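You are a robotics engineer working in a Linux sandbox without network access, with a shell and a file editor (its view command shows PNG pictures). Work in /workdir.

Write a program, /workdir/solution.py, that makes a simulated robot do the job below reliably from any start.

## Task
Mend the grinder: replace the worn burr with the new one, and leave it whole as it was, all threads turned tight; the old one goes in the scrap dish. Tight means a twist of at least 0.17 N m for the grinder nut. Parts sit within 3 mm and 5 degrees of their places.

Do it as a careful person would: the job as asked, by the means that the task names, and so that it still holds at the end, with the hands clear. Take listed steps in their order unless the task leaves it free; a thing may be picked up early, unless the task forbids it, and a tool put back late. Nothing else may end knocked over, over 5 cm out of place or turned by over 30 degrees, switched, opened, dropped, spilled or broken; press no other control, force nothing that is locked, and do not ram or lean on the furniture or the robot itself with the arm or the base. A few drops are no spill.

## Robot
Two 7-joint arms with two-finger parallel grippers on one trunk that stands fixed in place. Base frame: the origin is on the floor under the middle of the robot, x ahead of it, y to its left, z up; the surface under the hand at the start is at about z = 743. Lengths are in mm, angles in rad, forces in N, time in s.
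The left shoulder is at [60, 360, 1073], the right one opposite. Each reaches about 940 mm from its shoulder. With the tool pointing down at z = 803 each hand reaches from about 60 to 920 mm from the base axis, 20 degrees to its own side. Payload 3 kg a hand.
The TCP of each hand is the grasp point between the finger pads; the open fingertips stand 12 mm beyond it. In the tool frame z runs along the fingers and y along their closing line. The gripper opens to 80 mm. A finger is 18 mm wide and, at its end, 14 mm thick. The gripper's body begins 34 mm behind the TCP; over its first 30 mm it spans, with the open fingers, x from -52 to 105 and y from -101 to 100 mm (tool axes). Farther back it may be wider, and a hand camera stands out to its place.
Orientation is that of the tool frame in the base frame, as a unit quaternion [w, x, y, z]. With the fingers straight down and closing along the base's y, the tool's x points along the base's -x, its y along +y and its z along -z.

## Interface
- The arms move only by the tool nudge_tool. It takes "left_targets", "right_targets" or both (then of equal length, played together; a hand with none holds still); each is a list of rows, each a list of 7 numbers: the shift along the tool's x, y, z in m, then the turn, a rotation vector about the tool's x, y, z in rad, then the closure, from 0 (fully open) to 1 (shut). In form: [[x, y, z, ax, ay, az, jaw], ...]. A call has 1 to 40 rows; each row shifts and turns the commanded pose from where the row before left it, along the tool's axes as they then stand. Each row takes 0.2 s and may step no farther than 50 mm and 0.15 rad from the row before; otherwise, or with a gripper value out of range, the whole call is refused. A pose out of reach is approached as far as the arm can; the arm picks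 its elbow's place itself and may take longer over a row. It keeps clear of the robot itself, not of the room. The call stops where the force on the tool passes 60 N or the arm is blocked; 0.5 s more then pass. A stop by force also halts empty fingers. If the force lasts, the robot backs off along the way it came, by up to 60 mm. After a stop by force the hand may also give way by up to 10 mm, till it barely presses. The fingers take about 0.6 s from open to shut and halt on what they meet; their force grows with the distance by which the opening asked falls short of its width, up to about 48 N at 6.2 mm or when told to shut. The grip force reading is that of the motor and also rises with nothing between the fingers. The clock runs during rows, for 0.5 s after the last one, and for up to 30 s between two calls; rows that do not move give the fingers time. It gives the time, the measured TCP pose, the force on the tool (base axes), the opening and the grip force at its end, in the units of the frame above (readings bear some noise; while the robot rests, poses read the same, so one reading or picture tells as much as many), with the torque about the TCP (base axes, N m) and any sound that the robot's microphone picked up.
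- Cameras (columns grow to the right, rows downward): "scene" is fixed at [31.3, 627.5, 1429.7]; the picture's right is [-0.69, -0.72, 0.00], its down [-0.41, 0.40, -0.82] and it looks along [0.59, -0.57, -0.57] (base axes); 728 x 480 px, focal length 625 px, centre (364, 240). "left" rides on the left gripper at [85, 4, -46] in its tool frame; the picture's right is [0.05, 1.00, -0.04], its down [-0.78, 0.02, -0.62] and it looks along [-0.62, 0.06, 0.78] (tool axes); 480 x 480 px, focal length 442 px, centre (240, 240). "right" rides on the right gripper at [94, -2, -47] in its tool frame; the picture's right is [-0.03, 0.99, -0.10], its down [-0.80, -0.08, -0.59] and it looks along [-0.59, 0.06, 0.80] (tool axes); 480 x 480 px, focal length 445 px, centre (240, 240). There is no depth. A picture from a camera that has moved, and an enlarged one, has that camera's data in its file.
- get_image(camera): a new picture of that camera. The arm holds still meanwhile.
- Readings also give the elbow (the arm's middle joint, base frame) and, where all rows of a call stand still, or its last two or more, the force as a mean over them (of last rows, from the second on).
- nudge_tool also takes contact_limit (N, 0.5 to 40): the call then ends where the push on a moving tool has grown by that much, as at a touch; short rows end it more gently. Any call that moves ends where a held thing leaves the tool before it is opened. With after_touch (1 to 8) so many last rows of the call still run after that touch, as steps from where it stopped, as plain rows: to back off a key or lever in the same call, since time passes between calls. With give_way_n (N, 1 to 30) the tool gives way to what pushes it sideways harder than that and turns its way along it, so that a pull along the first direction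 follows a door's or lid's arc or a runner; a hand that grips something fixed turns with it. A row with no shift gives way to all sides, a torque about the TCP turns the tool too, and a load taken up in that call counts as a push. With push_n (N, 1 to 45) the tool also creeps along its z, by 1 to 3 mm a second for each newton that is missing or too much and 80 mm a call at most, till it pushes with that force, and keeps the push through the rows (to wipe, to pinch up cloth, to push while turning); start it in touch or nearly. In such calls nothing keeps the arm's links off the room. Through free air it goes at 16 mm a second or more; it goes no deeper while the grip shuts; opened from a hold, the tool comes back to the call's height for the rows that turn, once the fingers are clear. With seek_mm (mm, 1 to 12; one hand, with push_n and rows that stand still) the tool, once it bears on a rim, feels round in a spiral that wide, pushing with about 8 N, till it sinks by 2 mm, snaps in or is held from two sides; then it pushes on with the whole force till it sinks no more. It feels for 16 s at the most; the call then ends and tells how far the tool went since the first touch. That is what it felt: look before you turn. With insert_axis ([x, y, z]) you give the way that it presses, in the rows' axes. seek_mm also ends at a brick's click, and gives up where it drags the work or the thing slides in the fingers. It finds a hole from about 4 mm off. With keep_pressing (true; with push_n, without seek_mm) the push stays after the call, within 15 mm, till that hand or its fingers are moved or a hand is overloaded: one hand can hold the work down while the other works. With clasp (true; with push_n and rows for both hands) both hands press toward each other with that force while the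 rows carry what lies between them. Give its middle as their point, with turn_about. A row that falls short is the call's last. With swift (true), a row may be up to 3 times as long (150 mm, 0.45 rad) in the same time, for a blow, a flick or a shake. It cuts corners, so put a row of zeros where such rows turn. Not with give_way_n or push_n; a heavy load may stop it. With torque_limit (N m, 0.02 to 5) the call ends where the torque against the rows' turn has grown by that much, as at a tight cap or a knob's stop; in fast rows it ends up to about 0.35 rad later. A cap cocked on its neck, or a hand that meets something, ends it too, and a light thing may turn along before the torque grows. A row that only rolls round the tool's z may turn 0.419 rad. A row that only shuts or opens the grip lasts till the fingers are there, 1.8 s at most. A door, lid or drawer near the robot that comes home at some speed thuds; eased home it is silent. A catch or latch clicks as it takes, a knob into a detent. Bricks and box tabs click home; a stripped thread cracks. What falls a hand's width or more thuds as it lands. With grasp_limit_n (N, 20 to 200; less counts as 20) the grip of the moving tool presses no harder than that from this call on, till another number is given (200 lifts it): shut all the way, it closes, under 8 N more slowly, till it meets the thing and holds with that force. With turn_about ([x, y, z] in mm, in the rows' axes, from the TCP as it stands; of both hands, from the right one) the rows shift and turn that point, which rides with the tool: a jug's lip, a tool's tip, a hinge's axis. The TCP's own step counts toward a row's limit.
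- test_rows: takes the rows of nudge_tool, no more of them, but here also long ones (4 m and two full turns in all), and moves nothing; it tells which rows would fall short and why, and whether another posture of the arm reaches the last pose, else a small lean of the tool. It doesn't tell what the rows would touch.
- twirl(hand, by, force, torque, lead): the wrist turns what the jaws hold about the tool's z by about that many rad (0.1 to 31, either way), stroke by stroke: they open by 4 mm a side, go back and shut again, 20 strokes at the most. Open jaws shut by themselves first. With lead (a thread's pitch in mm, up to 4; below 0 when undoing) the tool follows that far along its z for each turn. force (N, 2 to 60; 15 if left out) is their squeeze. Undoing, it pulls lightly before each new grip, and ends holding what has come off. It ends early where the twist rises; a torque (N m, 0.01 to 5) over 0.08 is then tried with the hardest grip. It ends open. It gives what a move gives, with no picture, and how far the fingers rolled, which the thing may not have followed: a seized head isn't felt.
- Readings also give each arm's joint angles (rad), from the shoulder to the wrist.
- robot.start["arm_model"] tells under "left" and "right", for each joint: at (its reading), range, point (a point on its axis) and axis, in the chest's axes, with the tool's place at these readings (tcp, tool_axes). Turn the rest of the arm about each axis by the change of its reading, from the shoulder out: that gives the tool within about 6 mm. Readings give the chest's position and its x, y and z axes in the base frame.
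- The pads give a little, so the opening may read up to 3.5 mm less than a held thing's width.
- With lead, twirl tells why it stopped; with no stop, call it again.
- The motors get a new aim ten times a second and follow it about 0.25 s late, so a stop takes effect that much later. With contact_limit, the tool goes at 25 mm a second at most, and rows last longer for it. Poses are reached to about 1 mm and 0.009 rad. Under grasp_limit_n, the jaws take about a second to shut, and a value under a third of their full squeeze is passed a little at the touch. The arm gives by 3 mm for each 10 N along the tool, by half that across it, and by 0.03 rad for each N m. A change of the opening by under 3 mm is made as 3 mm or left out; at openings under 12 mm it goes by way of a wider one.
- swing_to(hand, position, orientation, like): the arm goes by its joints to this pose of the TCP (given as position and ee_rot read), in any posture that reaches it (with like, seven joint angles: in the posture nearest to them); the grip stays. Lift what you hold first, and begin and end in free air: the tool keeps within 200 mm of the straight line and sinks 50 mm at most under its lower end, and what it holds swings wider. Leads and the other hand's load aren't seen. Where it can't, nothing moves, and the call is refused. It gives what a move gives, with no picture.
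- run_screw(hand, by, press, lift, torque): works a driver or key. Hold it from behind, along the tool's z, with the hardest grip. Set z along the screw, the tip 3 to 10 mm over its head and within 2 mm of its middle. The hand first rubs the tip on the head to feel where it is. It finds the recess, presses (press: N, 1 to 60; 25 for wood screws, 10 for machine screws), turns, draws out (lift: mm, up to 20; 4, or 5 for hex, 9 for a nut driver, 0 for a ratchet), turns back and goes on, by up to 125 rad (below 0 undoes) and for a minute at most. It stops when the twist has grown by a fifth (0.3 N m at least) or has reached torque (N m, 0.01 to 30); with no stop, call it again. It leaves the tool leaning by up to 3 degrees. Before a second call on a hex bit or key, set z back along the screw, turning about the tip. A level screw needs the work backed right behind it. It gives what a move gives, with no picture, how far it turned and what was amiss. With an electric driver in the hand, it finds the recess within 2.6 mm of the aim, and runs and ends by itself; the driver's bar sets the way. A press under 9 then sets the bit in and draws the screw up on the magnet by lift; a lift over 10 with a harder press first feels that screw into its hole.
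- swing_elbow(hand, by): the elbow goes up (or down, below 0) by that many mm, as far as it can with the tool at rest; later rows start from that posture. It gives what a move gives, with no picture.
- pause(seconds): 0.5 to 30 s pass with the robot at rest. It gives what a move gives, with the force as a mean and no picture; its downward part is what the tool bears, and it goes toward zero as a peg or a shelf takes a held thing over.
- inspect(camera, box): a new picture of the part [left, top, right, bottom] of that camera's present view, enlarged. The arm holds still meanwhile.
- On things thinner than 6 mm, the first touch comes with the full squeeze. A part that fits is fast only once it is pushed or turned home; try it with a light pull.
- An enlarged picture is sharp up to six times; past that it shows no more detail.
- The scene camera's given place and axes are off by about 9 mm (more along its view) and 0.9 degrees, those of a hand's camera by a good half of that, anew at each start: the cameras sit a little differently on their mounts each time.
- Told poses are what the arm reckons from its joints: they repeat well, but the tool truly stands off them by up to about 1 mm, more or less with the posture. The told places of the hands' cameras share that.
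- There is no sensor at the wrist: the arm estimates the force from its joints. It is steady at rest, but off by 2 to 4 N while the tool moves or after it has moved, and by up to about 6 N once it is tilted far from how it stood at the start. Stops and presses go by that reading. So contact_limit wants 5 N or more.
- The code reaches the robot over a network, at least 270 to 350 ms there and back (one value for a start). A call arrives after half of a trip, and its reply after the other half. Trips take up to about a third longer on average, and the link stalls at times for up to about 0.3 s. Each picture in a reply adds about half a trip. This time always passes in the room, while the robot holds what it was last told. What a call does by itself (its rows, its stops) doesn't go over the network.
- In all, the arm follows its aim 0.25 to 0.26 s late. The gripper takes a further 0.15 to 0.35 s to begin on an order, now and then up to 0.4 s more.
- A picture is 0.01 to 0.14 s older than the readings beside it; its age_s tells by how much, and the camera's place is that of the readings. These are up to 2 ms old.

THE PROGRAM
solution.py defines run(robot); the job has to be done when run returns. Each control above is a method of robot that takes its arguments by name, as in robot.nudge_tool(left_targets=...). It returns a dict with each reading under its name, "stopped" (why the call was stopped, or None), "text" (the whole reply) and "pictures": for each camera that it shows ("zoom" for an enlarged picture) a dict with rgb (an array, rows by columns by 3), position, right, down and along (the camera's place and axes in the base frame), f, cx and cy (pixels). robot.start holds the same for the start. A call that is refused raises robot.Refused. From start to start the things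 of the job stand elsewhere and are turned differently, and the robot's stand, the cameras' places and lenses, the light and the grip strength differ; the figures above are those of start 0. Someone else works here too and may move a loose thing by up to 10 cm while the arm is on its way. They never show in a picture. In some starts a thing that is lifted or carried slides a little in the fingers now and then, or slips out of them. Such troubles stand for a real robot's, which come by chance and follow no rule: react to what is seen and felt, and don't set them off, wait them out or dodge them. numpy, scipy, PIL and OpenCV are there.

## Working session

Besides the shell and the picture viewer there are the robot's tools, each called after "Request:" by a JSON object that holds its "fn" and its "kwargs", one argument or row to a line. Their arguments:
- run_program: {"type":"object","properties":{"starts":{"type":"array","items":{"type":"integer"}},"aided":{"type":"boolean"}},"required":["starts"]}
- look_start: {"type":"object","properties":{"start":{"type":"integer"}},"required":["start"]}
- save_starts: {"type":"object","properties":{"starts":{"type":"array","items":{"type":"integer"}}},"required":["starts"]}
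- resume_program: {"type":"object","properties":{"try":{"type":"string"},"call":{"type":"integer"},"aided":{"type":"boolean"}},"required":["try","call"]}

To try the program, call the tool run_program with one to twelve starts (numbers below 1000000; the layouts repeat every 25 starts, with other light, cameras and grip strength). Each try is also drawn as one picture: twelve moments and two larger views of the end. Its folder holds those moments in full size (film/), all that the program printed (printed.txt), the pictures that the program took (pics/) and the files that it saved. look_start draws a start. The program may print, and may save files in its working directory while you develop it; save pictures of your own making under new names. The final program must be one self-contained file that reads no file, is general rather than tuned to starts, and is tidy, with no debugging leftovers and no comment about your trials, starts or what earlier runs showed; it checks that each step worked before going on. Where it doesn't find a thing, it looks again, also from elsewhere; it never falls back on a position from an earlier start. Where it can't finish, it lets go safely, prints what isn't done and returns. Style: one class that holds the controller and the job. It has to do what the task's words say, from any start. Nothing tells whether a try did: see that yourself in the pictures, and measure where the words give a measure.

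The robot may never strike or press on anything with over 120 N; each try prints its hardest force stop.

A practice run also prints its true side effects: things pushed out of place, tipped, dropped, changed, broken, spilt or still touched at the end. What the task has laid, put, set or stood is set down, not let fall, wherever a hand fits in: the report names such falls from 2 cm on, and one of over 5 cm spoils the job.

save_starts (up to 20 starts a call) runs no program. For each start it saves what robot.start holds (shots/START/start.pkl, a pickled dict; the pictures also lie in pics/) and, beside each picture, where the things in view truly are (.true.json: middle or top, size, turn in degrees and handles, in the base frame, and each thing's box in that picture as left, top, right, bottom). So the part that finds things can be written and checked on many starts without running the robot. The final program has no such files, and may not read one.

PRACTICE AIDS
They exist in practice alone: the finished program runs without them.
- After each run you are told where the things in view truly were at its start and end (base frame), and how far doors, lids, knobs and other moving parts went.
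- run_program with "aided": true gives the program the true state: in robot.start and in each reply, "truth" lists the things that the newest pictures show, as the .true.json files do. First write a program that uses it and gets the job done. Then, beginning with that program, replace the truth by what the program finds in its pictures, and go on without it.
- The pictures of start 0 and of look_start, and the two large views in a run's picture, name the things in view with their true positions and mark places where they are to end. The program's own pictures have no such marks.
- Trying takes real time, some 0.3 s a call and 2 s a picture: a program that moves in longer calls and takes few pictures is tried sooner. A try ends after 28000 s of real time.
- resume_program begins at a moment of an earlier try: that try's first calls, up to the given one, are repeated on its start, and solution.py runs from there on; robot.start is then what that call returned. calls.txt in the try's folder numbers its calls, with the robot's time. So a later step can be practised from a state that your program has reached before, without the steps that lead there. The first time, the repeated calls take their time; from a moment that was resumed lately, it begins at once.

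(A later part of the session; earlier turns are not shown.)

```bash
cd /workdir && cat src/80_job* src/99_run*; cat dev/build.sh; cat dev/tail.py
```

```text
    # ---------------------------------------------------------------- the job

    def take_off(self, name):
        """Take a part off the shaft."""
        part = self.things[name]
        if name == 'nut':
            self.unscrew()
        elif not self.pick(name, SHAFT_DIPS[part.kind]):
            raise LookupError(f'the hand does not get at the {name}')
        self.lift_off()

    def take_up(self, name):
        """Take a loose part so that it can be set down as nearly upright as may be. Tells whether the hand fitted."""
        part = self.things[name]
        dips = ALL_DIPS[ALL_DIPS > (0 if name == 'barrel' else 30 * DEG)]

        def cost(grasp):
            axis = self.squared(part, tool_axes(*grasp[3:]))
            return min(self.rest_cost(part.kind, tool_axes(0, dip) @ axis) for dip in dips)

        return self.pick(name, ALL_DIPS, cost, makeshift=True)

    def make_room(self, name):
        """Move a loose neighbour away from a part."""
        middle = self.middle(self.things[name])
        gaps = {other: np.linalg.norm(self.middle(part) - middle)
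                for other, part in self.things.items() if other != name and not self.on_shaft(part)}
        for other in sorted(gaps, key=gaps.get):
            if gaps[other] < 130 and self.find(other) and self.take_up(other):
                return self.put_aside()

    def take(self, name):
        if self.on_shaft(self.things[name]):
            self.take_off(name)
        elif not self.take_up(name):
            self.make_room(name)
            raise LookupError(f'the hand did not get at the {name}')

    def put_aside(self):
        self.set_down(self.free_spots())
        self.stop_steadying()

    def lay_aside(self, name):
        part = self.find(name)
        if not self.on_shaft(part) and self.upright(part) and name not in self.dropped:
            return True
        self.take(name)
        self.put_aside()
        return False

    def scrap(self, name):
        """Where the hold that takes the part off the shaft cannot lay it flat in the dish, it goes by the table."""
        self.find_dish('scrap dish')
        part = self.find(name)
        dish = self.dishes['scrap dish']
        if self.depth_in(dish, self.middle(part)) > 20 and name not in self.dropped:
            return True
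        spots = [(0, dish.middle)]
        if self.on_shaft(part):
            self.take_off(name)
            spots += [(8, spot) for _, spot in self.free_spots()[:3]]
        elif not (self.upright(part) and self.pick(name, [90 * DEG])):
            self.take(name)
        self.set_down(spots)
        return False

    def put_on(self, name):
        if name in self.things and not self.on_shaft(self.things[name]):
            self.find_stack()
        part = self.find(name)
        if self.seated(part) and (name != 'nut' or self.tight):
            return True
        ready = self.upright(part) and not self.on_shaft(part)
        if ready and name == 'nut':
            self.steady()
        dips = BURR_DIPS if part.kind == 'burr' else SHAFT_DIPS[part.kind]
        if not ready or not self.pick(name, dips):
            self.stop_steadying()
            self.take(name)
            self.put_aside()
        elif name == 'nut':
            self.screw_on()
            self.stop_steadying()
        else:
            self.slide_on()
        return False

    def recover(self):
        """After a miss: put down what is held, and draw both hands back."""
        if self.held:
            if self.on_shaft(self.carried(self.here())):
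                self.lift_off()
            self.set_down(self.free_spots())
        else:
            self.grip(max(self.state['right_opening'] + 12, 40))
            if self.here()[2] < self.table + 200:
                back = backed(self.here(), 45)
                with suppress(LookupError):
                    self.creep(back, shifted(back, UP * max(0, self.table + 160 - back[2])), limit=20)
        self.stop_steadying()

    def persist(self, step, name):
        """Repeat a step till looking shows that it is done."""
        self.refusals, misses, missed = 0, 0, False
        for attempt in range(16):
            self.whim = min(max(0, misses - 1, attempt - 5), 8)
            try:
                if missed:
                    self.recover()
                missed = False
                if step(name):
                    return
            except (LookupError, self.robot.Refused) as miss:
                print(f'Trying again: {miss}.')
                misses, missed = misses + 1, True
        raise RuntimeError('it did not work in several tries')

    def prepare(self, name):
        """Find everything, the spare part too, before anything is taken apart."""
        self.go(LEFT_REST, hand='left')
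        self.get_bearings()
        self.find_dish('scrap dish')
        self.lost[name] = self.find_dish('spares dish').middle
        self.hunt(name)
        return True

    def withdraw(self):
        """Let go of whatever is held, and take both hands clear of the work."""
        work = self.things['foot'].base if 'foot' in self.things else np.r_[WORKPLACE, self.table]
        for _ in range(4):
            try:
                self.recover()
                self.look_at(work, 480)
                return
            except (LookupError, self.robot.Refused) as miss:
                print(f'While drawing back: {miss}.')

    def mend(self):
        steps = [(self.prepare, 'new burr'), (self.lay_aside, 'nut'), (self.lay_aside, 'head'),
                 (self.lay_aside, 'barrel'), (self.scrap, 'worn burr'), (self.put_on, 'new burr'),
                 (self.put_on, 'barrel'), (self.put_on, 'head'), (self.put_on, 'nut'), (self.scrap, 'worn burr')]
        try:
            while steps:
                self.persist(*steps[0])
                del steps[0]
            print('The grinder is mended.')
        except Exception as trouble:
            left = ', '.join(f"{step.__name__.replace('_', ' ')} the {name}" for step, name in steps)
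            print(f'Giving up: {trouble}. Not done: {left}.')
        self.withdraw()


def run(robot):
    GrinderMender(robot).mend()
#!/bin/sh
cd /workdir
if [ "$1" = final ]; then cat src/[0-9]*.py > solution.py; else cat src/[0-8]*.py dev/tail.py $1 > solution.py; fi
python -m py_compile solution.py && wc -l solution.py

# ======================================================================= development hooks
import pickle, time, traceback, sys
from copy import deepcopy
TRUE = {'foot': 'grinder foot', 'barrel': 'grinder barrel', 'head': 'grinder head', 'nut': 'grinder nut', 'worn burr': 'worn burr', 'new burr': 'burr'}
np.set_printoptions(suppress=True, linewidth=250, precision=1, floatmode='fixed')
class Spy:
    def __init__(s, robot): s._r = robot; s.start = robot.start; s.Refused = robot.Refused; s.n = 0; s.m = None; s.T = {}; s.t = 0; s.take(robot.start)
    def take(s, r):
        s.t = r.get('time_s', s.t)
        for t in r.get('truth') or []:
            o = s.T.get(t['name']); s.T[t['name']] = t
            if s.m and o and 'centre' in t and 'leaf' not in t['name'] and (np.abs(np.subtract(o['centre'], t['centre'])).max() > 1.5 or abs(o['tilt'] - t['tilt']) > 2):
                s.m.log('    TRUE', t['name'], t['centre'], 'tilt', t['tilt'], 'yaw', t['yaw'])
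    def __getattr__(s, name):
        def call(**kw):
            r = getattr(s._r, name)(**kw); s.n += 1; s.take(r); return r
        return call
class Dev(GrinderMender):
    def __init__(s, robot):
        s.f = open('log.txt', 'w'); spy = Spy(robot); super().__init__(spy); spy.m = s; s.saves = {}
    def log(s, *a): print(f'#{s.robot.n} {s.robot.t:.0f}s', *a, file=s.f, flush=True)
    def nudge(s, h, rows, **o):
        who = [f.name for f in traceback.extract_stack()[-5:-1] if f.name != 'wrap']
        try: return super().nudge(h, rows, **o)
        finally:
            r = s.state; p = s.measured(h)[0]
            extra = [l[:150] for l in r['text'].split('\n') if not l.startswith(('left_', 'right_', 'time_s', 'chest')) and l != r['stopped'] and 'joints allow' not in l and 'stops so far' not in l]
            s.log('      .', '>'.join(who[-2:]), h[0], len(rows), p - UP * s.table, (s.here(h)[3:] / DEG).round().astype(int), 'e', p - s.aim[h][0], 'F', np.array(r[h + '_ft_force']), 'Tz', r[h + '_ft_torque'][2], 'op', r[h + '_opening'], 'J', np.array(r[h + '_joint angles']), 'STOP ' + r['stopped'][:90] if r['stopped'] else '', *extra)
    def err(s, name):
        t = s.robot.T.get(TRUE[name]); p = s.things.get(name)
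        if p is None: return f'{name}: none'
        return f"{name} {s.middle(p)} tilt {np.degrees(np.arccos(np.clip(p.axis[2],-1,1))):.0f}" + (f" err {s.middle(p) - t['centre']} truetilt {t['tilt']}" if t else '')
    def agreement(s, *a):
        r = super().agreement(*a); s.last = max(getattr(s, 'last', 0), r); return r
    def spot(s, view, parts, *a, **k):
        s.last = 0; ok = super().spot(view, parts, *a, **k)
        s.log('    spot', ok, round(s.last, 2), ' | '.join(s.err(n) for n, p in s.things.items() if any(p is q for q in (parts[0], parts[-1])))); return ok
    def turn_down(s, *a):
        r = super().turn_down(*a); T = s.robot.T
        s.log('    twist', r, 'left', s.state['left_ft_force'][2], *[T[n]['yaw'] for n in ('grinder nut', 'grinder foot') if n in T]); return r
    def in_reach(s, path, hand='right'):
        ok = super().in_reach(path, hand)
        if not ok: s.log('    not in reach', hand, path[-1][:3], path[-1][3:] / DEG)
        return ok
    def snapshot(s):
        s.saves[s.robot.n] = deepcopy({k: v for k, v in vars(s).items() if k not in ('robot', 'f', 'saves', 'state') and not callable(v)})
def hook(name):
    fn = getattr(GrinderMender, name)
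    def wrap(s, *a, **k):
        label = [x for x in a if isinstance(x, str)]
        if name in ('prepare', 'lay_aside', 'scrap', 'put_on'): s.snapshot(); s.log('==', name, *label)
        try: r = fn(s, *a, **k)
        except Exception as e: s.log('  !!', name, *label, repr(e), '' if type(e) in (LookupError, RuntimeError) else traceback.format_exc()); raise
        s.log('  ', name, *label, '->', s.err(label[0]) if name in ('find', 'confirm') else r if isinstance(r, (bool, list)) else ''); return r
    wrap.__name__ = name; setattr(Dev, name, wrap)
for _n in 'prepare lay_aside scrap put_on tighten calibrate find confirm hunt pick set_down slide_on steady unscrew screw_on recover spot_dishes find_stack make_room'.split(): hook(_n)
def run(robot):
    m = Dev(robot); t0 = time.time()
    try:
        if 'RESUME' in globals(): RESUME(m)
        else: m.mend()
    except Exception: m.log(traceback.format_exc()); print(traceback.format_exc()[-600:])
    finally:
        m.log('END scale', m.scale, 'table', m.table, 'eye', m.eye_at - m.mount[0], 'real', time.time() - t0); m.snapshot()
        pickle.dump(dict(saves=m.saves, start=robot.start), open('state.pkl', 'wb'))
```

```bash
cd /workdir && awk '{printf "%s:%s:%s  ", $1,$2,substr($4,1,3)} NR%12==0{print ""}' runs/051_start173/calls.txt; echo; cat src/60_handling*
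```

```text
1:2.1:nud  2:2.4:tes  3:3.8:nud  4:4.1:get  5:4.6:tes  6:6.6:nud  7:6.9:get  8:7.5:tes  9:10.4:nud  10:10.7:get  11:11.2:tes  12:13.2:nud  
13:13.5:get  14:16.9:tes  15:19.1:nud  16:19.4:get  17:20.0:tes  18:25.6:nud  19:25.9:get  20:26.5:tes  21:30.7:nud  22:31.0:get  23:31.6:tes  24:35.8:nud  
25:36.1:get  26:36.6:tes  27:39.2:nud  28:43.0:nud  29:43.3:get  30:56.3:tes  31:59.1:nud  32:59.4:get  33:60.0:tes  34:62.0:nud  35:62.3:get  36:63.0:tes  
37:66.2:nud  38:66.5:get  39:68.0:tes  40:70.2:nud  41:73.8:nud  42:74.1:get  43:74.7:tes  44:78.9:nud  45:79.2:get  46:81.2:tes  47:83.4:nud  48:83.7:get  
49:84.7:tes  50:91.3:nud  51:91.6:get  52:92.6:tes  53:95.4:nud  54:104.2:nud  55:105.2:nud  56:105.4:get  57:107.6:nud  58:111.2:nud  59:113.1:nud  60:115.8:nud  
61:116.2:tes  62:120.6:nud  63:120.9:get  64:123.2:nud  65:125.8:nud  66:127.2:nud  67:129.0:nud  68:133.6:nud  69:138.2:nud  70:142.6:nud  71:147.2:nud  72:151.8:nud  
73:156.4:nud  74:161.2:nud  75:165.8:nud  76:170.4:nud  77:174.8:nud  78:179.3:nud  79:184.1:nud  80:188.5:nud  81:193.1:nud  82:198.1:nud  83:203.2:nud  84:207.8:nud  
85:212.2:nud  86:216.8:nud  87:221.4:nud  88:225.8:nud  89:230.4:nud  90:234.6:nud  91:239.0:nud  92:244.0:nud  93:248.6:nud  94:249.8:nud  95:251.2:nud  96:254.1:tes  
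97:255.8:nud  98:264.5:nud  99:266.3:nud  100:268.7:nud  101:270.5:nud  102:272.5:nud  103:274.2:nud  104:275.6:nud  105:277.8:nud  106:278.1:tes  107:282.3:nud  108:282.6:get  
109:283.3:tes  110:285.6:nud  111:285.9:get  112:286.9:tes  113:288.4:nud  114:288.7:get  115:290.5:nud  116:294.1:nud  117:296.0:nud  118:298.1:nud  119:301.1:tes  120:302.5:nud  
121:311.2:nud  122:315.4:nud  123:318.4:nud  124:319.5:nud  125:321.5:nud  126:321.8:get  127:322.5:tes  128:324.9:nud  129:325.2:get  130:326.3:tes  131:329.3:nud  132:335.3:nud  
133:335.6:get  134:337.1:nud  135:340.7:nud  136:342.9:nud  137:346.8:nud  138:349.6:tes  139:350.8:nud  140:359.7:nud  141:366.9:nud  142:370.7:nud  143:372.8:nud  144:374.0:nud  
145:375.4:nud  146:377.4:nud  147:377.7:get  148:378.4:tes  149:381.8:nud  150:382.0:get  151:382.7:tes  152:384.9:nud  153:385.2:get  154:386.0:tes  155:393.6:nud  156:393.8:get  
157:395.5:nud  158:398.5:nud  159:399.9:nud  160:403.5:nud  161:405.0:tes  162:406.0:nud  163:414.8:nud  164:418.6:nud  165:421.0:nud  166:422.4:nud  167:424.3:nud  168:424.7:tes  
169:427.4:nud  170:427.7:get  171:428.4:tes  172:429.9:nud  173:431.9:nud  174:432.1:get  175:432.8:tes  176:435.1:nud  177:435.4:get  178:436.1:tes  179:437.7:nud  180:440.1:nud  
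181:440.4:get  182:441.3:tes  183:448.4:nud  184:448.7:get  185:450.4:nud  186:450.6:get  187:453.9:nud  188:455.7:nud  189:456.3:tes  190:460.3:nud  191:463.8:nud  192:468.6:nud  
193:471.8:nud  194:473.1:nud  195:475.1:nud  196:475.4:get  197:476.0:get  198:476.7:tes  199:479.4:nud  200:479.8:get  201:480.7:tes  202:482.1:nud  203:490.5:nud  204:490.8:get  
205:492.2:nud  206:492.5:get  207:496.3:nud  208:498.2:nud  209:498.7:tes  210:502.9:nud  211:507.9:nud  212:512.5:nud  213:516.0:nud  214:517.7:nud  215:518.9:nud  216:520.3:nud  
217:522.3:nud  218:522.5:get  219:523.2:get  220:524.0:tes  221:527.2:nud  222:527.5:get  223:528.3:tes  224:533.9:nud  225:534.2:get  226:535.6:nud  227:535.9:get  228:539.7:nud  
229:541.7:nud  230:542.0:tes  231:544.3:nud  232:545.9:nud  233:549.8:nud  234:550.2:tes  235:552.2:nud  236:552.5:get  237:553.3:tes  238:555.5:nud  239:555.8:get  240:557.4:tes  
241:559.6:nud  242:562.8:nud  243:563.1:get  244:563.7:tes  245:567.9:nud  246:568.2:get  247:570.6:tes  248:578.0:nud  249:578.3:get  250:579.7:nud  251:580.0:get  252:583.8:nud  
253:585.7:nud  254:588.9:tes  255:592.7:nud  256:595.5:nud  257:596.9:nud  258:598.9:nud  259:599.3:tes  260:602.1:nud  261:602.4:get  262:603.2:tes  263:605.5:nud  264:609.5:nud  
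265:609.8:get  266:610.4:tes  267:614.6:nud  268:614.9:get  269:617.1:tes  270:625.9:nud  271:626.2:get  272:627.8:nud  273:628.1:get  274:631.9:nud  275:633.8:nud  276:636.7:tes  
277:640.3:nud  278:643.1:nud  279:646.1:tes  280:647.7:nud  281:650.6:tes  282:652.6:nud  283:655.2:nud  284:657.0:nud  285:659.0:nud  286:659.4:tes  287:662.6:nud  288:662.9:get  
289:663.7:tes  290:666.6:nud  291:666.9:get  292:667.6:tes  293:672.2:nud  294:672.5:get  295:674.1:nud  296:674.4:get  297:678.2:nud  298:680.1:nud  299:680.5:tes  300:684.7:nud  
301:685.0:get  302:689.1:nud  303:691.5:nud  304:693.3:nud  305:695.3:nud  306:695.6:get  307:696.3:get  308:697.2:tes  309:698.6:nud  310:703.5:nud  311:703.8:get  312:704.5:tes  
313:709.1:nud  314:709.4:get  315:710.2:tes  316:713.1:nud  317:721.9:nud  318:722.2:get  319:724.2:nud  320:727.8:nud  321:729.7:nud  322:732.5:nud  323:732.9:tes  324:735.1:nud  
325:741.3:nud  326:741.6:get  327:743.4:nud  328:743.7:get  329:746.5:nud  330:747.9:nud  331:748.2:tes  332:752.2:nud  333:752.5:get  334:754.8:nud  335:756.8:nud  336:758.6:nud  
337:759.8:nud  338:763.8:nud  339:765.6:nud  340:768.8:nud  341:770.7:nud  342:773.5:nud  343:775.2:nud  344:778.4:nud  345:780.2:nud  346:783.4:nud  347:785.2:nud  348:788.4:nud  
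349:790.2:nud  350:793.1:nud  351:795.7:nud  352:798.9:nud  353:801.1:nud  354:804.3:nud  355:806.5:nud  356:809.7:nud  357:811.2:nud  358:814.4:nud  359:816.6:nud  360:819.8:nud  
361:821.6:nud  362:824.8:nud  363:826.6:nud  364:830.1:nud  365:832.3:nud  366:835.5:nud  367:837.7:nud  368:840.7:nud  369:842.9:nud  370:846.0:nud  371:847.8:nud  372:850.8:nud  
373:853.0:nud  374:856.0:nud  375:857.8:nud  376:860.6:nud  377:862.8:nud  378:865.7:nud  379:868.3:nud  380:871.5:nud  381:873.3:nud  382:876.5:nud  383:878.3:nud  384:881.5:nud  
385:883.6:nud  386:887.0:nud  387:888.8:nud  388:891.8:nud  389:893.7:nud  390:896.7:nud  391:898.1:nud  392:901.3:nud  393:902.3:nud  394:904.7:nud  395:905.7:nud  396:908.5:nud  
397:909.7:nud  398:912.8:nud  399:914.0:nud  400:915.4:nud  401:917.4:nud  402:918.8:nud  403:920.2:nud  404:922.3:nud  405:922.7:tes  406:926.9:nud  407:927.2:get  408:928.1:tes  
409:933.2:nud  410:933.5:get  411:934.1:tes  412:935.5:nud  413:937.5:nud  414:937.8:get  415:939.1:nud  416:942.5:nud  417:942.9:tes  418:946.3:nud  419:946.5:get  
    # ---------------------------------------------------------------- handling parts

    def carried(self, hand_pose):
        """Where the held part would be with the hand at a pose."""
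        axes = tool_axes(*hand_pose[3:])
        return self.righted(self.part(self.held.kind, hand_pose[:3] + axes @ self.held.base, axes @ self.held.axis))

    def check_hold(self):
        if 'left the tool' in (self.state['stopped'] or '') or self.state['right_opening'] < 0.6 * self.held.width:
            name, self.held = self.held.name, None
            self.lost[name] = self.measured('right')[0]
            self.dropped.add(name)
            raise LookupError(f'the {name} slipped out of the fingers')

    def width(self, kind):
        return 2 * SHAPES[kind].radius * self.scale

    def gape(self, kind):
        """The opening at which the fingers pass on both sides of a part."""
        return min(self.width(kind) + 12, FULL_OPENING)

    @staticmethod
    def rest_cost(kind, axis):
        """How bad it is to let a part go with that axis: upright is best, and on its side is half way there."""
        lean = np.arccos(axis[2].clip(-1, 1)) / DEG
        rests = {0: 0, 90: 9, 180: 0 if kind == 'burr' else 18}
        nearest = min(rests, key=lambda rest: abs(rest - lean))
        return rests[nearest] + (abs(lean - nearest) / 13) ** 2

    @staticmethod
    def squared(part, axes):
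        """A part's axis, in the tool's axes, once the fingers have shut on its sides or else on its end faces."""
        axis = part.axis @ axes
        return unit(axis * ((0, 1, 0) if abs(axis[1]) > 0.7 else (1, 0, 1)))

    def holds(self, part, makeshift):
        """Where a part can be held: a cost, the height over its underside, and how far short of its axis.
        Taking a burr on the shaft short keeps the camera off the shaft. Makeshift holds only do for moving a part."""
        level = GRASP[part.kind]
        holds = [(0, level, 3.5 * (part.kind == 'burr' and self.on_shaft(part)))]
        if part.kind == 'barrel':
            holds += [(2.5, BARREL_COLLAR, 0)] + [(12, BARREL_SKIRT, 0)] * (makeshift and not self.on_end(part))
        if part.kind == 'nut' and makeshift:
            holds += [(8, level, 6), (8, level, -6)]
        return holds

    def pinches(self, part, level, dip):
        """Poses that have a part between the fingers, each with a cost. End faces are taken above their hole."""
        point = part.base + part.axis * self.scale * (level if part.axis[2] > -0.5 else part.shape.height - level)
        headings = self.headings(point, dip)
        if self.on_end(part):
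            return [(0, pose(point, heading, dip)) for heading in headings]
        face = self.middle(part) + UP * max(part.shape.bore, 7)
        along = np.arctan2(part.axis[1], part.axis[0])
        options = [(abs(skew) / 4, pose(face if turn % 180 else point, along + (turn + skew) * DEG, dip))
                   for turn in range(-180, 720, 90) for skew in (-20, 0, 20)]
        return [option for option in options if headings[0] < option[1][3] < headings[-1]]

    def grasps(self, name, dips, makeshift):
        """The poses round a part for which the hand and the arm have room, each with a cost."""
        part = self.things[name]
        near, far = (self.heights(margin, [name]) for margin in (4, 14))
        slack = {'burr': 12, 'nut': 4}.get(part.kind, 8) if self.on_end(part) else 8
        for (extra, level, short), dip in product(self.holds(part, makeshift), dips):
            for cost, pinch in self.pinches(part, level, dip):
                grasp = shifted(pinch, -short * compass(pinch[3]))
                way_in = [hand_points(backed(grasp, back), self.gape(part.kind)) for back in (0, 7, 15, 40, 75)]
                lift = max(0, 2.5 - self.clearance(np.concatenate(way_in), near))
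                hand = way_in[0] + UP * lift
                grasp[2] += lift
                if lift <= slack and self.distance_to(part, hand).min() > 1.5 and self.arm_room(grasp, far) > 0:
                    crowded = self.clearance(hand[2 * len(FINGER):], far) < 3
                    yield cost + extra + self.strain(grasp) + 0.25 * lift + crowded, grasp

    def best(self, options):
        """The cheapest poses among pairs of a cost and a pose. When a step drags on, others get their turn."""
        ranked = sorted(options, key=lambda option: option[0] + self.whim * self.dice.random())
        return [option[1] for option in ranked[:20]]

    def pick(self, name, dips, cost=lambda grasp: 4 * grasp[4], makeshift=False):
        """Take hold of a part in the best way that fits. Tells whether there was one."""
        self.opening['right'] = self.gape(self.things[name].kind)
        for grasp in self.best((own + cost(grasp), grasp) for own, grasp in self.grasps(name, dips, makeshift)):
            if self.travel(backed(grasp), then=[grasp]):
                self.close_on(name, grasp)
                self.hold(name)
                return True
        return False

    def drift(self, name):
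        """Look at a part that the hand is on its way to. Gives how far it is from where it was thought to be."""
        part = self.things[name]
        before = self.middle(part)
        if self.on_shaft(part):
            self.check_stack()
        elif not self.spot(self.look(), [part], 16):
            raise LookupError(f'the {name} is not where it was')
        if np.linalg.norm(self.middle(part) - before) > 6:
            raise LookupError(f'the {name} has shifted')
        return self.middle(part) - before

    def close_on(self, name, grasp):
        """From just before a grasp: go in with an eye on the part, and shut the fingers."""
        part = self.things[name]
        grasp = shifted(grasp, self.drift(name))
        self.go(backed(grasp, 22 + part.shape.radius), speed=60)
        if not self.on_shaft(part):
            grasp = shifted(grasp, self.drift(name))
        if self.creep(grasp) > 2 and self.creep(grasp) > 3:
            raise LookupError(f'the hand met something on its way to the {name}')
        by_faces = self.squared(part, self.aim['right'][1])[1]
        span = part.shape.height * self.scale if by_faces else self.width(part.kind)
        if not 0.7 * span < self.grip(0) < span + 7:
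            raise LookupError(f'the fingers missed the {name}')

    def hold(self, name):
        """From now on the part rides with the hand, centred between the fingers."""
        part, (at, axes) = self.things.pop(name), self.measured('right')
        middle, axis = (self.middle(part) - at) @ axes * (1, 0, 1), self.squared(part, axes)
        self.held = SimpleNamespace(name=name, kind=part.kind, width=self.state['right_opening'], axis=axis,
                                    base=middle - axis * part.shape.height * self.scale / 2)

    def let_go(self, part):
        """Open the fingers, note where the part should have come to rest, and draw back."""
        name, self.held = self.held.name, None
        self.things[name] = part
        self.dropped.discard(name)
        if name == 'barrel' and self.upright(part):
            self.ease_off_barrel()
        self.grip(self.gape(part.kind))
        self.go(backed(self.here()), speed=70)

    def ease_off_barrel(self):
        """A pad can wedge in the barrel's waist. A short stroke downward, with the fingers barely open, frees it."""
        self.grip(self.state['right_opening'] + 7)
        start = self.here()
        room = self.clearance(hand_points(start, self.opening['right']), self.heights(2, ['barrel']))
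        self.go(shifted(start, -UP * np.clip(room, 0, 6)), start, speed=30)

    def over_shaft(self, height, heading, dip):
        """The pose that has the middle of the held part's underside on the shaft's axis, at a height."""
        return pose(self.things['foot'].base + UP * height - tool_axes(heading, dip) @ self.held.base, heading, dip)

    def shaft_top(self):
        return SHAPES['foot'].height * self.scale

    def lift_off(self):
        """Draw the held part straight up, till it is well clear of the shaft."""
        start = self.here()
        rise = self.table + self.shaft_top() + HEADROOM[self.held.kind] - self.skin(self.carried(start))[:, 2].min()
        self.go(shifted(start, UP * max(rise, 0)), speed=60)

    def free_spots(self):
        """Places on the bare table where a part is in nobody's way, each with a cost."""
        foot = self.things['foot'].base
        edge, room = inset(self.top), inset(self.heights(2) <= self.ground + 4)
        offsets = MAP - foot[:2]
        lane = self.side_heading()
        behind, beside = offsets @ -compass(lane)[:2], np.abs(offsets @ compass(lane + 90 * DEG)[:2])
        tall = self.held.kind == 'barrel'
        in_lane = (behind > 0) & (behind < (400 if tall else 230)) & (beside < (170 if tall else 150))
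        reach = self.from_shoulder('right', MAP)[1]
        cost = (np.linalg.norm(MAP - self.here()[:2], axis=2) / 150 + np.maximum(0, 140 - edge) / 30
                + np.maximum(0, 115 - room) / 30 + np.maximum(0, np.abs(reach - 560) - 120) / 25 + 8 * in_lane
                + 4 * (behind < 40) + 4 * (np.linalg.norm(offsets, axis=2) < 180))
        cost[(edge < 55) | (room < 55)] = np.inf
        cost, places = cost[::15, ::15].ravel(), MAP[::15, ::15].reshape(-1, 2)
        return [(cost[i], np.array([*places[i], self.table])) for i in np.argsort(cost)[:10] if np.isfinite(cost[i])]

    def lies_awry(self, part):
        """Whether a part lies with its top pointing where the wrist cannot turn to stand it up."""
        blind = compass(self.from_shoulder('right', part.base)[0] + 40 * DEG)
        return abs(part.axis[2]) < 0.75 and part.axis @ blind > 0.2

    def releases(self, spots):
        """Poses from which the held part can be set down on one of the spots, each with a cost."""
        near, far = self.heights(4), self.heights(14)
        start, dips = self.here(), {}
        for dip in [start[4], *ALL_DIPS]:
            part, points = self.carried(pose(UP, 0, dip)), hand_points(pose(UP, 0, dip), FULL_OPENING)
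            if self.skin(part)[:, 2].min() < points[:, 2].min() + 8:
                dips[dip] = self.rest_cost(part.kind, part.axis)
        for dip in sorted(dips, key=dips.get)[:8]:
            for spot_cost, spot in spots:
                for heading in self.headings(spot, dip, 20):
                    release = pose(spot, heading, dip)
                    part = self.carried(release)
                    release[:3] += self.resting(part.kind, spot, part.axis).base - part.base
                    points = hand_points(release, self.gape(part.kind))
                    way_out = np.r_[points, points + backed(release)[:3] - release[:3]]
                    drop = max(0, 2 - self.clearance(way_out, near))
                    release[2] += drop
                    if drop < 10 and self.arm_room(release, far) > 0:
                        crowded = self.clearance(way_out + UP * drop, far) < 1
                        yield (spot_cost + dips[dip] + self.strain(release) + 0.4 * drop + 2 * crowded
                               + 5 * self.lies_awry(part) + abs(heading - start[3]) / 4), release

    def set_down(self, spots):
        """Carry the held part to the best of the spots and lower it till it rests there."""
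        for release in self.best(self.releases(spots)):
            if self.travel(shifted(release, UP * HEADROOM[self.held.kind]), then=[release, backed(release)]):
                if self.creep(shifted(release, -UP * 2), limit=7) > 6:
                    self.creep(shifted(release, -UP * 2), limit=7)
                part = self.carried(self.here())
                axis = UP if self.upright(part, 35 if part.kind == 'burr' else 12) else part.axis
                return self.let_go(self.resting(part.kind, self.middle(part), axis))
        raise LookupError(f'there is no room to set the {self.held.name} down')

    def hover(self, heading):
        """Bring the held part over the shaft, upright. Gives the dip at which the hand can go down from there."""
        kind, dip = self.held.kind, self.here()[4]
        low_dip = min(dip, SHAFT_DIPS[kind][-1])
        seat = self.over_shaft(SEAT[kind] * self.scale, heading, low_dip)
        if not self.travel(self.over_shaft(self.shaft_top() + HEADROOM[kind], heading, dip), then=[seat]):
            raise LookupError('the shaft is out of reach')
        if abs(self.state['right_opening'] - self.held.width) > 3:
            raise LookupError(f'the {self.held.name} slid in the fingers')
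        if dip > 80 * DEG:
            self.check_stack()
        return low_dip

    def refusal(self, trouble):
        """The held part does not go into its place. If that happens twice, it is taken to be upside down."""
        self.refusals += 1
        if self.refusals % 2 == 0 and self.held.kind != 'burr':
            self.held.base = self.held.base + self.held.axis * SHAPES[self.held.kind].height * self.scale
            self.held.axis = -self.held.axis
        return LookupError(f'the {self.held.name} {trouble}')

    def slide_on(self):
        """Lower the held part down the shaft into its place, feeling round where it catches."""
        kind, foot = self.held.kind, self.things['foot']
        heading = self.from_shoulder('right', foot.base)[0] + np.pi if kind == 'head' else self.side_heading()
        dip, seat = self.hover(heading), SEAT[kind] * self.scale
        threaded = self.over_shaft(self.shaft_top() - 25, heading, self.here()[4])
        if not self.feel_down(threaded, 1.8 if kind == 'head' else 5):
            raise self.refusal('does not go onto the shaft')
        if kind != 'head':
            self.creep(self.over_shaft(seat + 40, heading, dip), limit=12)
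        part = self.carried(self.here())
        sag = part.base[2] - self.skin(part)[:, 2].min()
        home = self.over_shaft(seat + sag - 2.5, heading, dip)
        if not self.feel_down(home, 1.8, 16 if kind == 'burr' else 6):
            raise self.refusal('sticks on the shaft')
        self.let_go(self.part(kind, foot.base + UP * seat))

    def feel_down(self, goal, spread, slack=6):
        """Lower the hand; where its load catches, lift it a little and try beside. Tells whether it got down."""
        if self.creep(goal, limit=8) < slack:
            return True
        ways = goal[3] + np.array([0, 180, 90, 270]) * DEG
        for offset in [0 * UP, *spread * compass(ways), *1.5 * spread * compass(ways + 45 * DEG), 0 * UP]:
            above, aim = shifted(self.here(), UP * 3), shifted(goal, offset)
            self.go(above, np.r_[aim[:2], above[2], aim[3:]], speed=25)
            if self.creep(aim, limit=8) < slack:
                return True
        return False

    def side_heading(self):
        """The heading in which the right hand best gets at the bottom of the shaft."""
        foot = self.things['foot'].base
        heights = self.heights(8, [name for name, part in self.things.items() if self.on_shaft(part)])

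        def cost(heading):
            low = pose(foot + UP * 36, heading, SHAFT_DIPS['burr'][0])
            points = np.concatenate([hand_points(backed(low, back), FULL_OPENING) for back in (0, 40, BACK_OFF)])
            return self.strain(low) + max(0, 4 - self.clearance(points, heights), 4 - self.arm_room(low, heights))

        return min(self.headings(foot, SHAFT_DIPS['burr'][0], 5), key=cost)
```

```bash
cd /workdir && cat src/50_finding*
```

```text
    # ---------------------------------------------------------------- finding things

    def view_pose(self, target, distance, turn, dip):
        heading = self.from_shoulder('right', target)[0] + turn * DEG
        eye = distance * self.eye_axes[:, 2] + self.eye_at
        return pose(target - tool_axes(heading, dip * DEG) @ eye, heading, dip * DEG)

    def look_at(self, target, distance, turns=(180,), dips=(60, 70, 80, 90)):
        """Look at a point from the first of the given sides that the arm reaches with ease and has room at."""
        heights = self.heights(16)
        if not self.held:
            self.opening['right'] = FULL_OPENING
        for extra in (0, 60, 120):
            poses = [self.view_pose(target, distance + extra, turn, dip) for turn in turns for dip in dips]
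            for view_pose in sorted(poses, key=lambda view_pose: max(self.strain(view_pose), 3)):
                points = np.r_[hand_points(view_pose, FULL_OPENING), self.arm_points(view_pose)]
                if self.clearance(points, heights) > 20 and self.travel(view_pose):
                    return self.look()
        return None

    def survey(self, places):
        for place in places:
            view = self.look_at(np.array([*place, self.table]), 490)
            if view:
                yield view

    def assembled(self, base, kinds=('foot', 'barrel', 'head', 'nut')):
        """Parts in their places in a grinder that stands on a point."""
        return [self.part(kind, base + UP * SEAT[kind] * self.scale) for kind in kinds]

    def tiles(self, view, size):
        """The middles of the squares of the table in which a view shows anything at all."""
        gaps, shown = self.unfold(view, view.gaps.min(0))
        busy = (inset(~(shown & (gaps < 2) & self.top)) < 0.6 * size)[::size // CELL, ::size // CELL]
        return [np.array([*place, self.table]) for place in MAP[::size // CELL, ::size // CELL][busy]]

    def has_colour(self, view, name, part):
        pixels, inside, _ = self.project(view, self.skin(part))
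        x, y = pixels[inside].astype(int).T
        low, high = REDNESS[name]
        return inside.any() and low < np.median(view.tint[y, x, 0]) - self.table_tint[0] < high

    def glimpse(self, view, build):
        """Search a whole view for the parts that build puts at a place: likely finds, with their agreement."""
        matches = [(*self.sweep(view, build(tile), square(44, 4)), tile) for tile in self.tiles(view, 80)]
        finds = []
        for _, shift, tile in sorted(matches, key=RATING)[-5:]:
            parts = build(tile + shift)
            self.fit([view], parts, [4, 3, 2, 2])
            finds.append((self.agreement(view, parts), parts))
        return finds

    def look_round(self, base):
        """Views of the grinder from several sides; none if it is not there."""
        views = []
        for height, distance, turns, dips in ((90, 340, (180,), (90,)), (125, 190, (345,), (90,)),
                                              (125, 190, (230,), (90,)), (125, 190, (115,), (90,)),
                                              (90, 245, (60, 45), (8, 25))):
            view = self.look_at(base + UP * height, distance, turns, dips)
            if view:
                if self.sweep(view, self.assembled(base), square(44, 2))[0] < 0.33:
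                    return []
                views.append(view)
        return views

    def fit_grinder(self, base, scale, near_views, far_views):
        """Fit the whole grinder and the camera to views, from one first guess. Gives the agreement and the result."""
        (self.eye_at, self.eye_axes), self.scale = self.mount, scale
        parts, views = self.assembled(base), [copy(view) for view in near_views]
        top = parts[2:]
        for view in views:
            view.error = self.sweep(view, top, self.sweep(view, parts, square(44, 2))[1] + square(12, 2))[1]
        self.fit(views, top, [12, 10, 8, 6, 4], shift=(15, 15, 10), calibrate=True)
        parts = self.assembled(top[0].base - UP * SEAT['head'] * self.scale)
        for view in map(copy, far_views):
            match, view.error = self.sweep(view, parts, square(30, 2))
            if match > 0.55:
                views.append(view)
        self.fit(views, parts, [16, 14, 12, 10, 8, 6, 5, 4, 3, 3, 2, 2, 2],
                 shift=(15, 15, 10), play=(0.5, 0.5, 0.3), calibrate=True)
        agreement = np.mean([self.agreement(view, parts) * (np.abs(view.error).max() < 2)
                             for view in views[:len(near_views)]])
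        return agreement, parts, (self.eye_at, self.eye_axes), self.scale

    def calibrate(self, base, far_views, least):
        """Find the grinder's place and size, the height of the table, and how the camera truly sits on the hand.
        Tells whether the result has at least so much agreement."""
        views = self.look_round(base)
        if len(views) < 4:
            return False
        fits = [self.fit_grinder(base + UP * rise, scale, views, far_views)
                for scale in (0.95, 1, 1.05) for rise in (-8, 0, 8)]
        agreement, parts, (self.eye_at, self.eye_axes), self.scale = max(fits, key=RATING)
        if agreement < least:
            (self.eye_at, self.eye_axes), self.scale = self.mount, 1.
            return False
        self.table = parts[0].base[2]
        self.sharpness = min(1, self.sharpness * agreement / 0.72)
        self.things = {part.kind: part for part in parts}
        self.things['worn burr'] = self.part('burr', parts[0].base + UP * SEAT['burr'] * self.scale)
        return True

    def sight_grinder(self, views):
        """The likeliest find of the whole grinder on the table, if there is one."""
        finds = [(agreement, parts) for view in views for agreement, parts in self.glimpse(view, self.assembled)
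                 if self.has_colour(view, 'barrel', parts[1]) and inset(~self.top)[cells(parts[0].base)] < 20]
        return max([(0.27, None), *finds], key=RATING)[1]

    def get_bearings(self):
        """Find the table, the grinder and the dishes."""
        for places, least in ((SURVEY, 0.52), (WIDER_SURVEY + SURVEY, 0.48), (SURVEY[::-1] + WIDER_SURVEY, 0.4)):
            views = list(self.survey(places))
            for middle in [WORKPLACE, *np.array(SURVEY)]:
                self.map_table(views, middle)
                parts = self.sight_grinder(views)
                if parts:
                    self.things = {part.kind: part for part in parts}
                    if not self.calibrate(parts[0].base, views, least):
                        break
                    self.map_table(views, middle)
                    self.spot_dishes(views)
                    return
        raise RuntimeError('the grinder was not found')

    def seat_error(self, part):
        """How far a part is from its place in the grinder: sideways and upward."""
        offset = part.base - self.things['foot'].base
        return np.hypot(*offset[:2]), offset[2] - SEAT[part.kind] * self.scale

    def on_shaft(self, part):
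        return np.linalg.norm((self.middle(part) - self.things['foot'].base)[:2]) < 14

    def seated(self, part):
        sideways, upward = self.seat_error(part)
        return sideways < 3.5 and abs(upward) < 3 and self.upright(part, 5)

    def stack(self):
        return [part for part in self.things.values() if self.on_shaft(part)]

    def spot(self, view, parts, radius=30, **freedom):
        """Find parts in a view near where they are thought to be, and note their place."""
        screens = [self.carried(self.here())] if self.held else []
        rough = self.sweep(view, parts, square(radius, 2))[1]
        away = 2 * unit((parts[0].base - self.camera(view)[0]) * (1 - UP))
        trials = []
        for shift in (0, rough, rough - away, rough + away):
            trial = [self.part(part.kind, part.base + shift, part.axis) for part in parts]
            self.fit([view], trial, [6, 4, 3, 2, 2], screens=screens, **freedom)
            trials.append((self.agreement(view, trial, screens), trial))
        agreement, best = max(trials, key=RATING)
        if agreement < SEEN:
            return False
        for part, found in zip(parts, best):
            part.base, part.axis = found.base, found.axis
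        return True

    def check_stack(self, radius=16):
        """Look, from where the hand is, that the foot and what is on its shaft have stayed in place."""
        if not self.spot(self.look(), self.stack(), radius, play=(0.7, 0.7, 0)):
            raise LookupError('the grinder is not where it was')

    def view_of(self, part):
        """A near view of a part: from where the hand is, if that will do."""
        at, axes = self.measured('right')
        sight = (self.middle(part) - at) @ axes - self.eye_at
        distance = 230 + 0.5 * part.shape.height
        if np.linalg.norm(sight) < distance + 40 and unit(sight) @ self.eye_axes[:, 2] > np.cos(16 * DEG):
            return self.look()
        turn = np.clip((self.here()[3] - self.from_shoulder('right', part.base)[0]) / DEG, 100, 260)
        return self.look_at(self.middle(part), distance, (turn, 180), (85, 95)) or self.look()

    def sight_stack(self):
        """Look for the foot and what is on its shaft, where a lost part may sit too and hide the rest."""
        foot, stack = self.things['foot'], self.stack()
        extras = [[]] + [[name.split()[-1]] for name in self.lost]

        def look_closely(radius):
            view = self.view_of(foot)
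            return any(self.spot(view, stack + self.assembled(foot.base, kinds), radius, play=(0.7, 0.7, 0.3))
                       for kinds in extras)

        def build(base, kinds):
            moved = [self.part(part.kind, part.base - foot.base + base, part.axis) for part in stack]
            return moved + self.assembled(base, kinds)

        if look_closely(60):
            return True
        for view in self.survey([foot.base[:2]] + SURVEY):
            finds = [find for kinds in extras for find in self.glimpse(view, partial(build, kinds=kinds))]
            agreement, found = max(finds, key=RATING, default=(0, None))
            if agreement > 0.5:
                for part, place in zip(stack, found):
                    part.base = place.base
                if look_closely(30):
                    return True
        return False

    def find_stack(self):
        if not self.sight_stack():
            raise RuntimeError('the grinder no longer stands in view')

    def find_dish(self, name):
        """Look closely where a dish was last seen, and then all over the table."""
        views = self.survey(SURVEY[::-1] + WIDER_SURVEY)
        while True:
            for turns in ((100, 60), (180, 140)):
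                if name in self.dishes:
                    view = self.look_at(self.dishes.pop(name).middle, 340, turns)
                    if view and name in self.spot_dishes([view]):
                        return self.dishes[name]
            view = next(views, None)
            if not view:
                raise RuntimeError(f'the {name} was not found')
            if name in self.spot_dishes([view]):
                return self.dishes[name]

    def resting(self, kind, place, axis):
        """A part that rests on the table or in a dish, with its middle over a place."""
        part = self.part(kind, place, axis)
        part.base[:2] += (place - self.middle(part))[:2]
        part.base[2] += self.floor_under(place) - self.skin(part)[:, 2].min()
        return part

    def strays(self, view):
        """Places on the bare table where a view shows something that is not accounted for."""
        edges = (np.sqrt((view.slopes ** 2).sum((0, 3))) > 0.07).astype(np.uint8)
        for part in self.things.values():
            hull = cv2.convexHull(np.clip(self.project(view, self.skin(part))[0], -3000, 3000).astype(np.int32))
            cv2.polylines(cv2.fillConvexPoly(edges, hull, 0), [hull], True, 0, 14)
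        edges, shown = self.unfold(view, edges)
        odd = (edges > 0) & shown & (inset(self.top) > 10) & (self.heights(14) == 0)
        patches, count = ndimage.label(inset(~odd) < 10)
        places = [MAP[odd & (patches == number + 1)] for number in range(count)]
        return [np.array([*place.mean(0), self.table]) for place in places if len(place) > 25]

    def guesses(self, name, view, place, radius):
        """The likeliest ways in which a part rests near a place or on the shaft, best first."""
        kind, foot = name.split()[-1], self.things['foot']
        others = [part for other, part in self.things.items() if other != name]
        shifts, trials = square(radius, 3), []
        for other in others:
            shifts = shifts[np.linalg.norm((place + shifts - self.middle(other))[:, :2], axis=1) > other.shape.radius]
        for axis in [UP, -UP, *compass(np.arange(0, 360, 20) * DEG)] if len(shifts) else []:
            match, shift = self.sweep(view, [self.resting(kind, place, axis)], shifts)
            trials.append((match, self.resting(kind, place + shift, axis)))
        parts = [part for _, part in trials[:2] + sorted(trials[2:], key=RATING)[-4:]]
        for axis in (UP, -UP):
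            part = self.resting(kind, foot.base, axis)
            lifts = np.arange(SEAT[kind], 164, 2.)[:, None, None] * UP * self.scale
            part.base += self.sweep(view, [part], (lifts + square(6, 2)).reshape(-1, 3))[1]
            parts.append(part)
        rated = []
        for part in parts:
            self.fit([view], [part], [5, 4, 3, 2, 2], shift=(10, 10, 1), tilt=0.15, screens=others)
            if self.has_colour(view, name, part):
                rated.append((self.agreement(view, [part], others), part))
        return sorted(rated, key=RATING, reverse=True)

    def weigh(self, part, views, others):
        """Fit a part to close views. Gives how many edges it explains, its mean agreement, and the part."""
        views = [copy(view) for view in views]
        self.fit(views, [part], [12, 9, 6, 4, 3, 2, 2], shift=(10, 10, 5), tilt=0.2, screens=others)
        agreement = np.array([self.agreement(view, [part], others) for view in views])
        lengths = [len(self.outline(view, [part], others)[0]) for view in views]
        return (agreement - 0.4) @ lengths, agreement.mean(), part

    def jiggled(self, part):
        """A part as it might lie if it leant on a rim or a neighbour."""
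        moved = self.resting(part.kind, self.middle(part), unit(part.axis + self.dice.normal(0, 0.1, 3)))
        moved.base += np.r_[self.dice.normal(0, 2.5, 2), self.dice.uniform(0, 4)]
        return moved

    def confirm(self, name, middle):
        """Look at a place closely from two sides, and note how the part lies if it is there. Of the ways that fit,
        the one that explains the most edges wins: that tells a part's two ends apart."""
        others = [part for other, part in self.things.items() if other != name]
        distance = 170 + SHAPES[name.split()[-1]].height
        views = [self.look_at(middle, distance, turns, (85, 95, 70)) for turns in ((120, 90), (240, 190))]
        views = [view for view in views if view]
        guesses = [part for view in views for _, part in self.guesses(name, view, middle, 30)[:4]]
        fits = []
        while guesses and len(fits) < 60:
            fits += [self.weigh(part, views, others) for guess in guesses for part in (guess, self.flipped(guess))]
            _, agreement, likeliest = max(fits, key=itemgetter(1))
            guesses = [self.jiggled(likeliest) for _ in range(4)] if 0.3 < agreement < 0.6 else []
        fits = [fit for fit in fits if fit[1] > SEEN]
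        if fits:
            self.spot_dishes(views)
            self.things[name] = self.righted(max(fits, key=RATING)[2])
            self.lost.pop(name, None)
        return bool(fits)

    def hunt(self, name):
        """Search for a part that is not where it was thought to be: there first, then all over the table."""
        last, tried = self.lost[name], []
        for view in self.survey([last[:2]] + SURVEY + WIDER_SURVEY):
            self.spot_dishes([view])
            places = [(0.35 - np.linalg.norm((place - last)[:2]) / 2000, place) for place in self.strays(view)]
            places += [(0, dish.middle) for dish in self.dishes.values()]
            finds = [(agreement + bonus, self.middle(guess))
                     for bonus, place in places for agreement, guess in self.guesses(name, view, place, 48)[:1]]
            for rating, middle in sorted(finds, key=RATING, reverse=True)[:3]:
                if rating > 0.55 and sum(np.linalg.norm(middle - old) < 30 for old in tried) < 2:
                    if self.confirm(name, middle):
                        return
                    tried.append(middle)
        raise RuntimeError(f'the {name} was not found')

    def still_there(self, name):
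        """Look whether a part is about where it was thought to be, and note just where."""
        part = self.things[name]
        if self.on_shaft(part):
            view, others = self.view_of(part), [other for other in self.stack() if other is not part]
            return self.spot(view, self.stack(), play=(0.7, 0.7, 1.5)) and self.agreement(view, [part], others) > 0.45
        if not self.upright(part):
            return self.confirm(name, self.middle(part))
        view = self.view_of(part)
        self.spot_dishes([view])
        return self.spot(view, [part])

    def find(self, name):
        if name in self.things and not self.still_there(name):
            self.lost[name] = self.middle(self.things.pop(name))
        if name in self.lost:
            in_view = self.sight_stack()
            self.hunt(name)
            if not in_view:
                self.find_stack()
        return self.things[name]
```

```bash
cd /workdir && cat > solution.py <<'EOF'
def run(robot):
    print(robot.start['text'])
    robot.get_image(camera='scene')
    robot.get_image(camera='right')
EOF
echo ok
```

```text
ok
```

Request:
{"fn": "resume_program", "kwargs": {
  "try": "051_start173",
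  "call": 278,
  "aided": true
}}

```text
start 173: the program ran to its end; ended at 644 s after 2 calls; force stops 0; side effects: mill head is still touched; mill barrel is still touched; picture: runs/052_start173/film.png
truly, at the start (base frame, mm): grinder foot middle [458.0, -43.0, 828.0], turned -161.0 degrees; burr middle [395.0, 99.0, 762.0], turned -57.0 degrees; grinder barrel middle [458.0, -43.0, 816.0], turned -161.0 degrees; grinder head middle [458.0, -43.0, 876.0], turned -161.0 degrees; grinder nut middle [458.0, -43.0, 904.0], turned -161.0 degrees; mill scrap top [632.0, 58.0, 753.0], turned -11.0 degrees; scrap dish middle [632.0, 58.0, 755.0], turned -11.0 degrees; spares dish middle [420.0, 106.0, 755.0], turned -62.0 degrees; grinder leaflet middle [848.0, 60.0, 875.0], turned -80.0 degrees
truly, at the end (base frame, mm): grinder foot middle [458.0, -44.0, 828.0], turned -161.0 degrees; grinder barrel middle [459.0, -43.0, 816.0], turned -150.0 degrees; grinder head middle [580.0, -280.0, 771.0], turned 164.0 degrees; mill scrap top [632.0, 58.0, 753.0], turned -11.0 degrees; scrap dish middle [632.0, 58.0, 755.0], turned -11.0 degrees; box leaflet middle [949.0, -379.0, 875.0], turned -78.0 degrees; spares dish middle [420.0, 106.0, 755.0], turned -62.0 degrees; grinder leaflet middle [848.0, 60.0, 875.0], turned -80.0 degrees
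time_s: 643.1
left_position: [418.7, 419.7, 1129.9]
left_ee_rot: [-0.001, 0.0, 1.0, -0.002]
left_ft_force: [-0.7, -0.3, 0.2]
left_ft_torque: [0.15, 0.04, -0.17]
left_opening: 80.1
left_grasp_force: 0.1
left_joint angles: [-0.079, -0.614, -0.075, 2.503, -0.04, 1.255, -0.126]
left_elbow: [-55.0, 357.2, 1378.9]
right_position: [580.2, -280.9, 773.3]
right_ee_rot: [0.222, 0.493, 0.831, -0.132]
right_ft_force: [-1.2, -0.5, 0.0]
right_ft_torque: [-0.33, -0.06, 0.18]
right_opening: 54.6
right_grasp_force: 41.3
right_joint angles: [1.428, 1.08, -0.979, 2.26, 0.948, 0.393, 0.883]
right_elbow: [171.0, -73.1, 1181.8]
right joints allow a turn about the tool's z of: [1.396, -5.934]
the right forearm leant on something, up to 13 N
chest position: [-0.2, -0.2, 1072.9]
chest axes: [[1.0, 0.0, 0.0], [0.0, 1.0, 0.0001], [0.0, -0.0001, 1.0]]
stopped in row 9 (right hand): the force on the tool changed by as much as was asked; the commanded pose now lies on the row's line, as far along as the tool got
```

```bash
cd /workdir && cp data/solution_v8.py solution.py && ls runs/052_start173/pics runs/052_start173/film
```

```text
runs/052_start173/film:
00_0s.png
01_26s.png
02_62s.png
03_85s.png
04_121s.png
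05_156s.png
06_212s.png
07_269s.png
08_335s.png
09_427s.png
10_563s.png
11_644s.png

runs/052_start173/pics:
325_scene.json
325_scene.png
326_right.json
326_right.png
```

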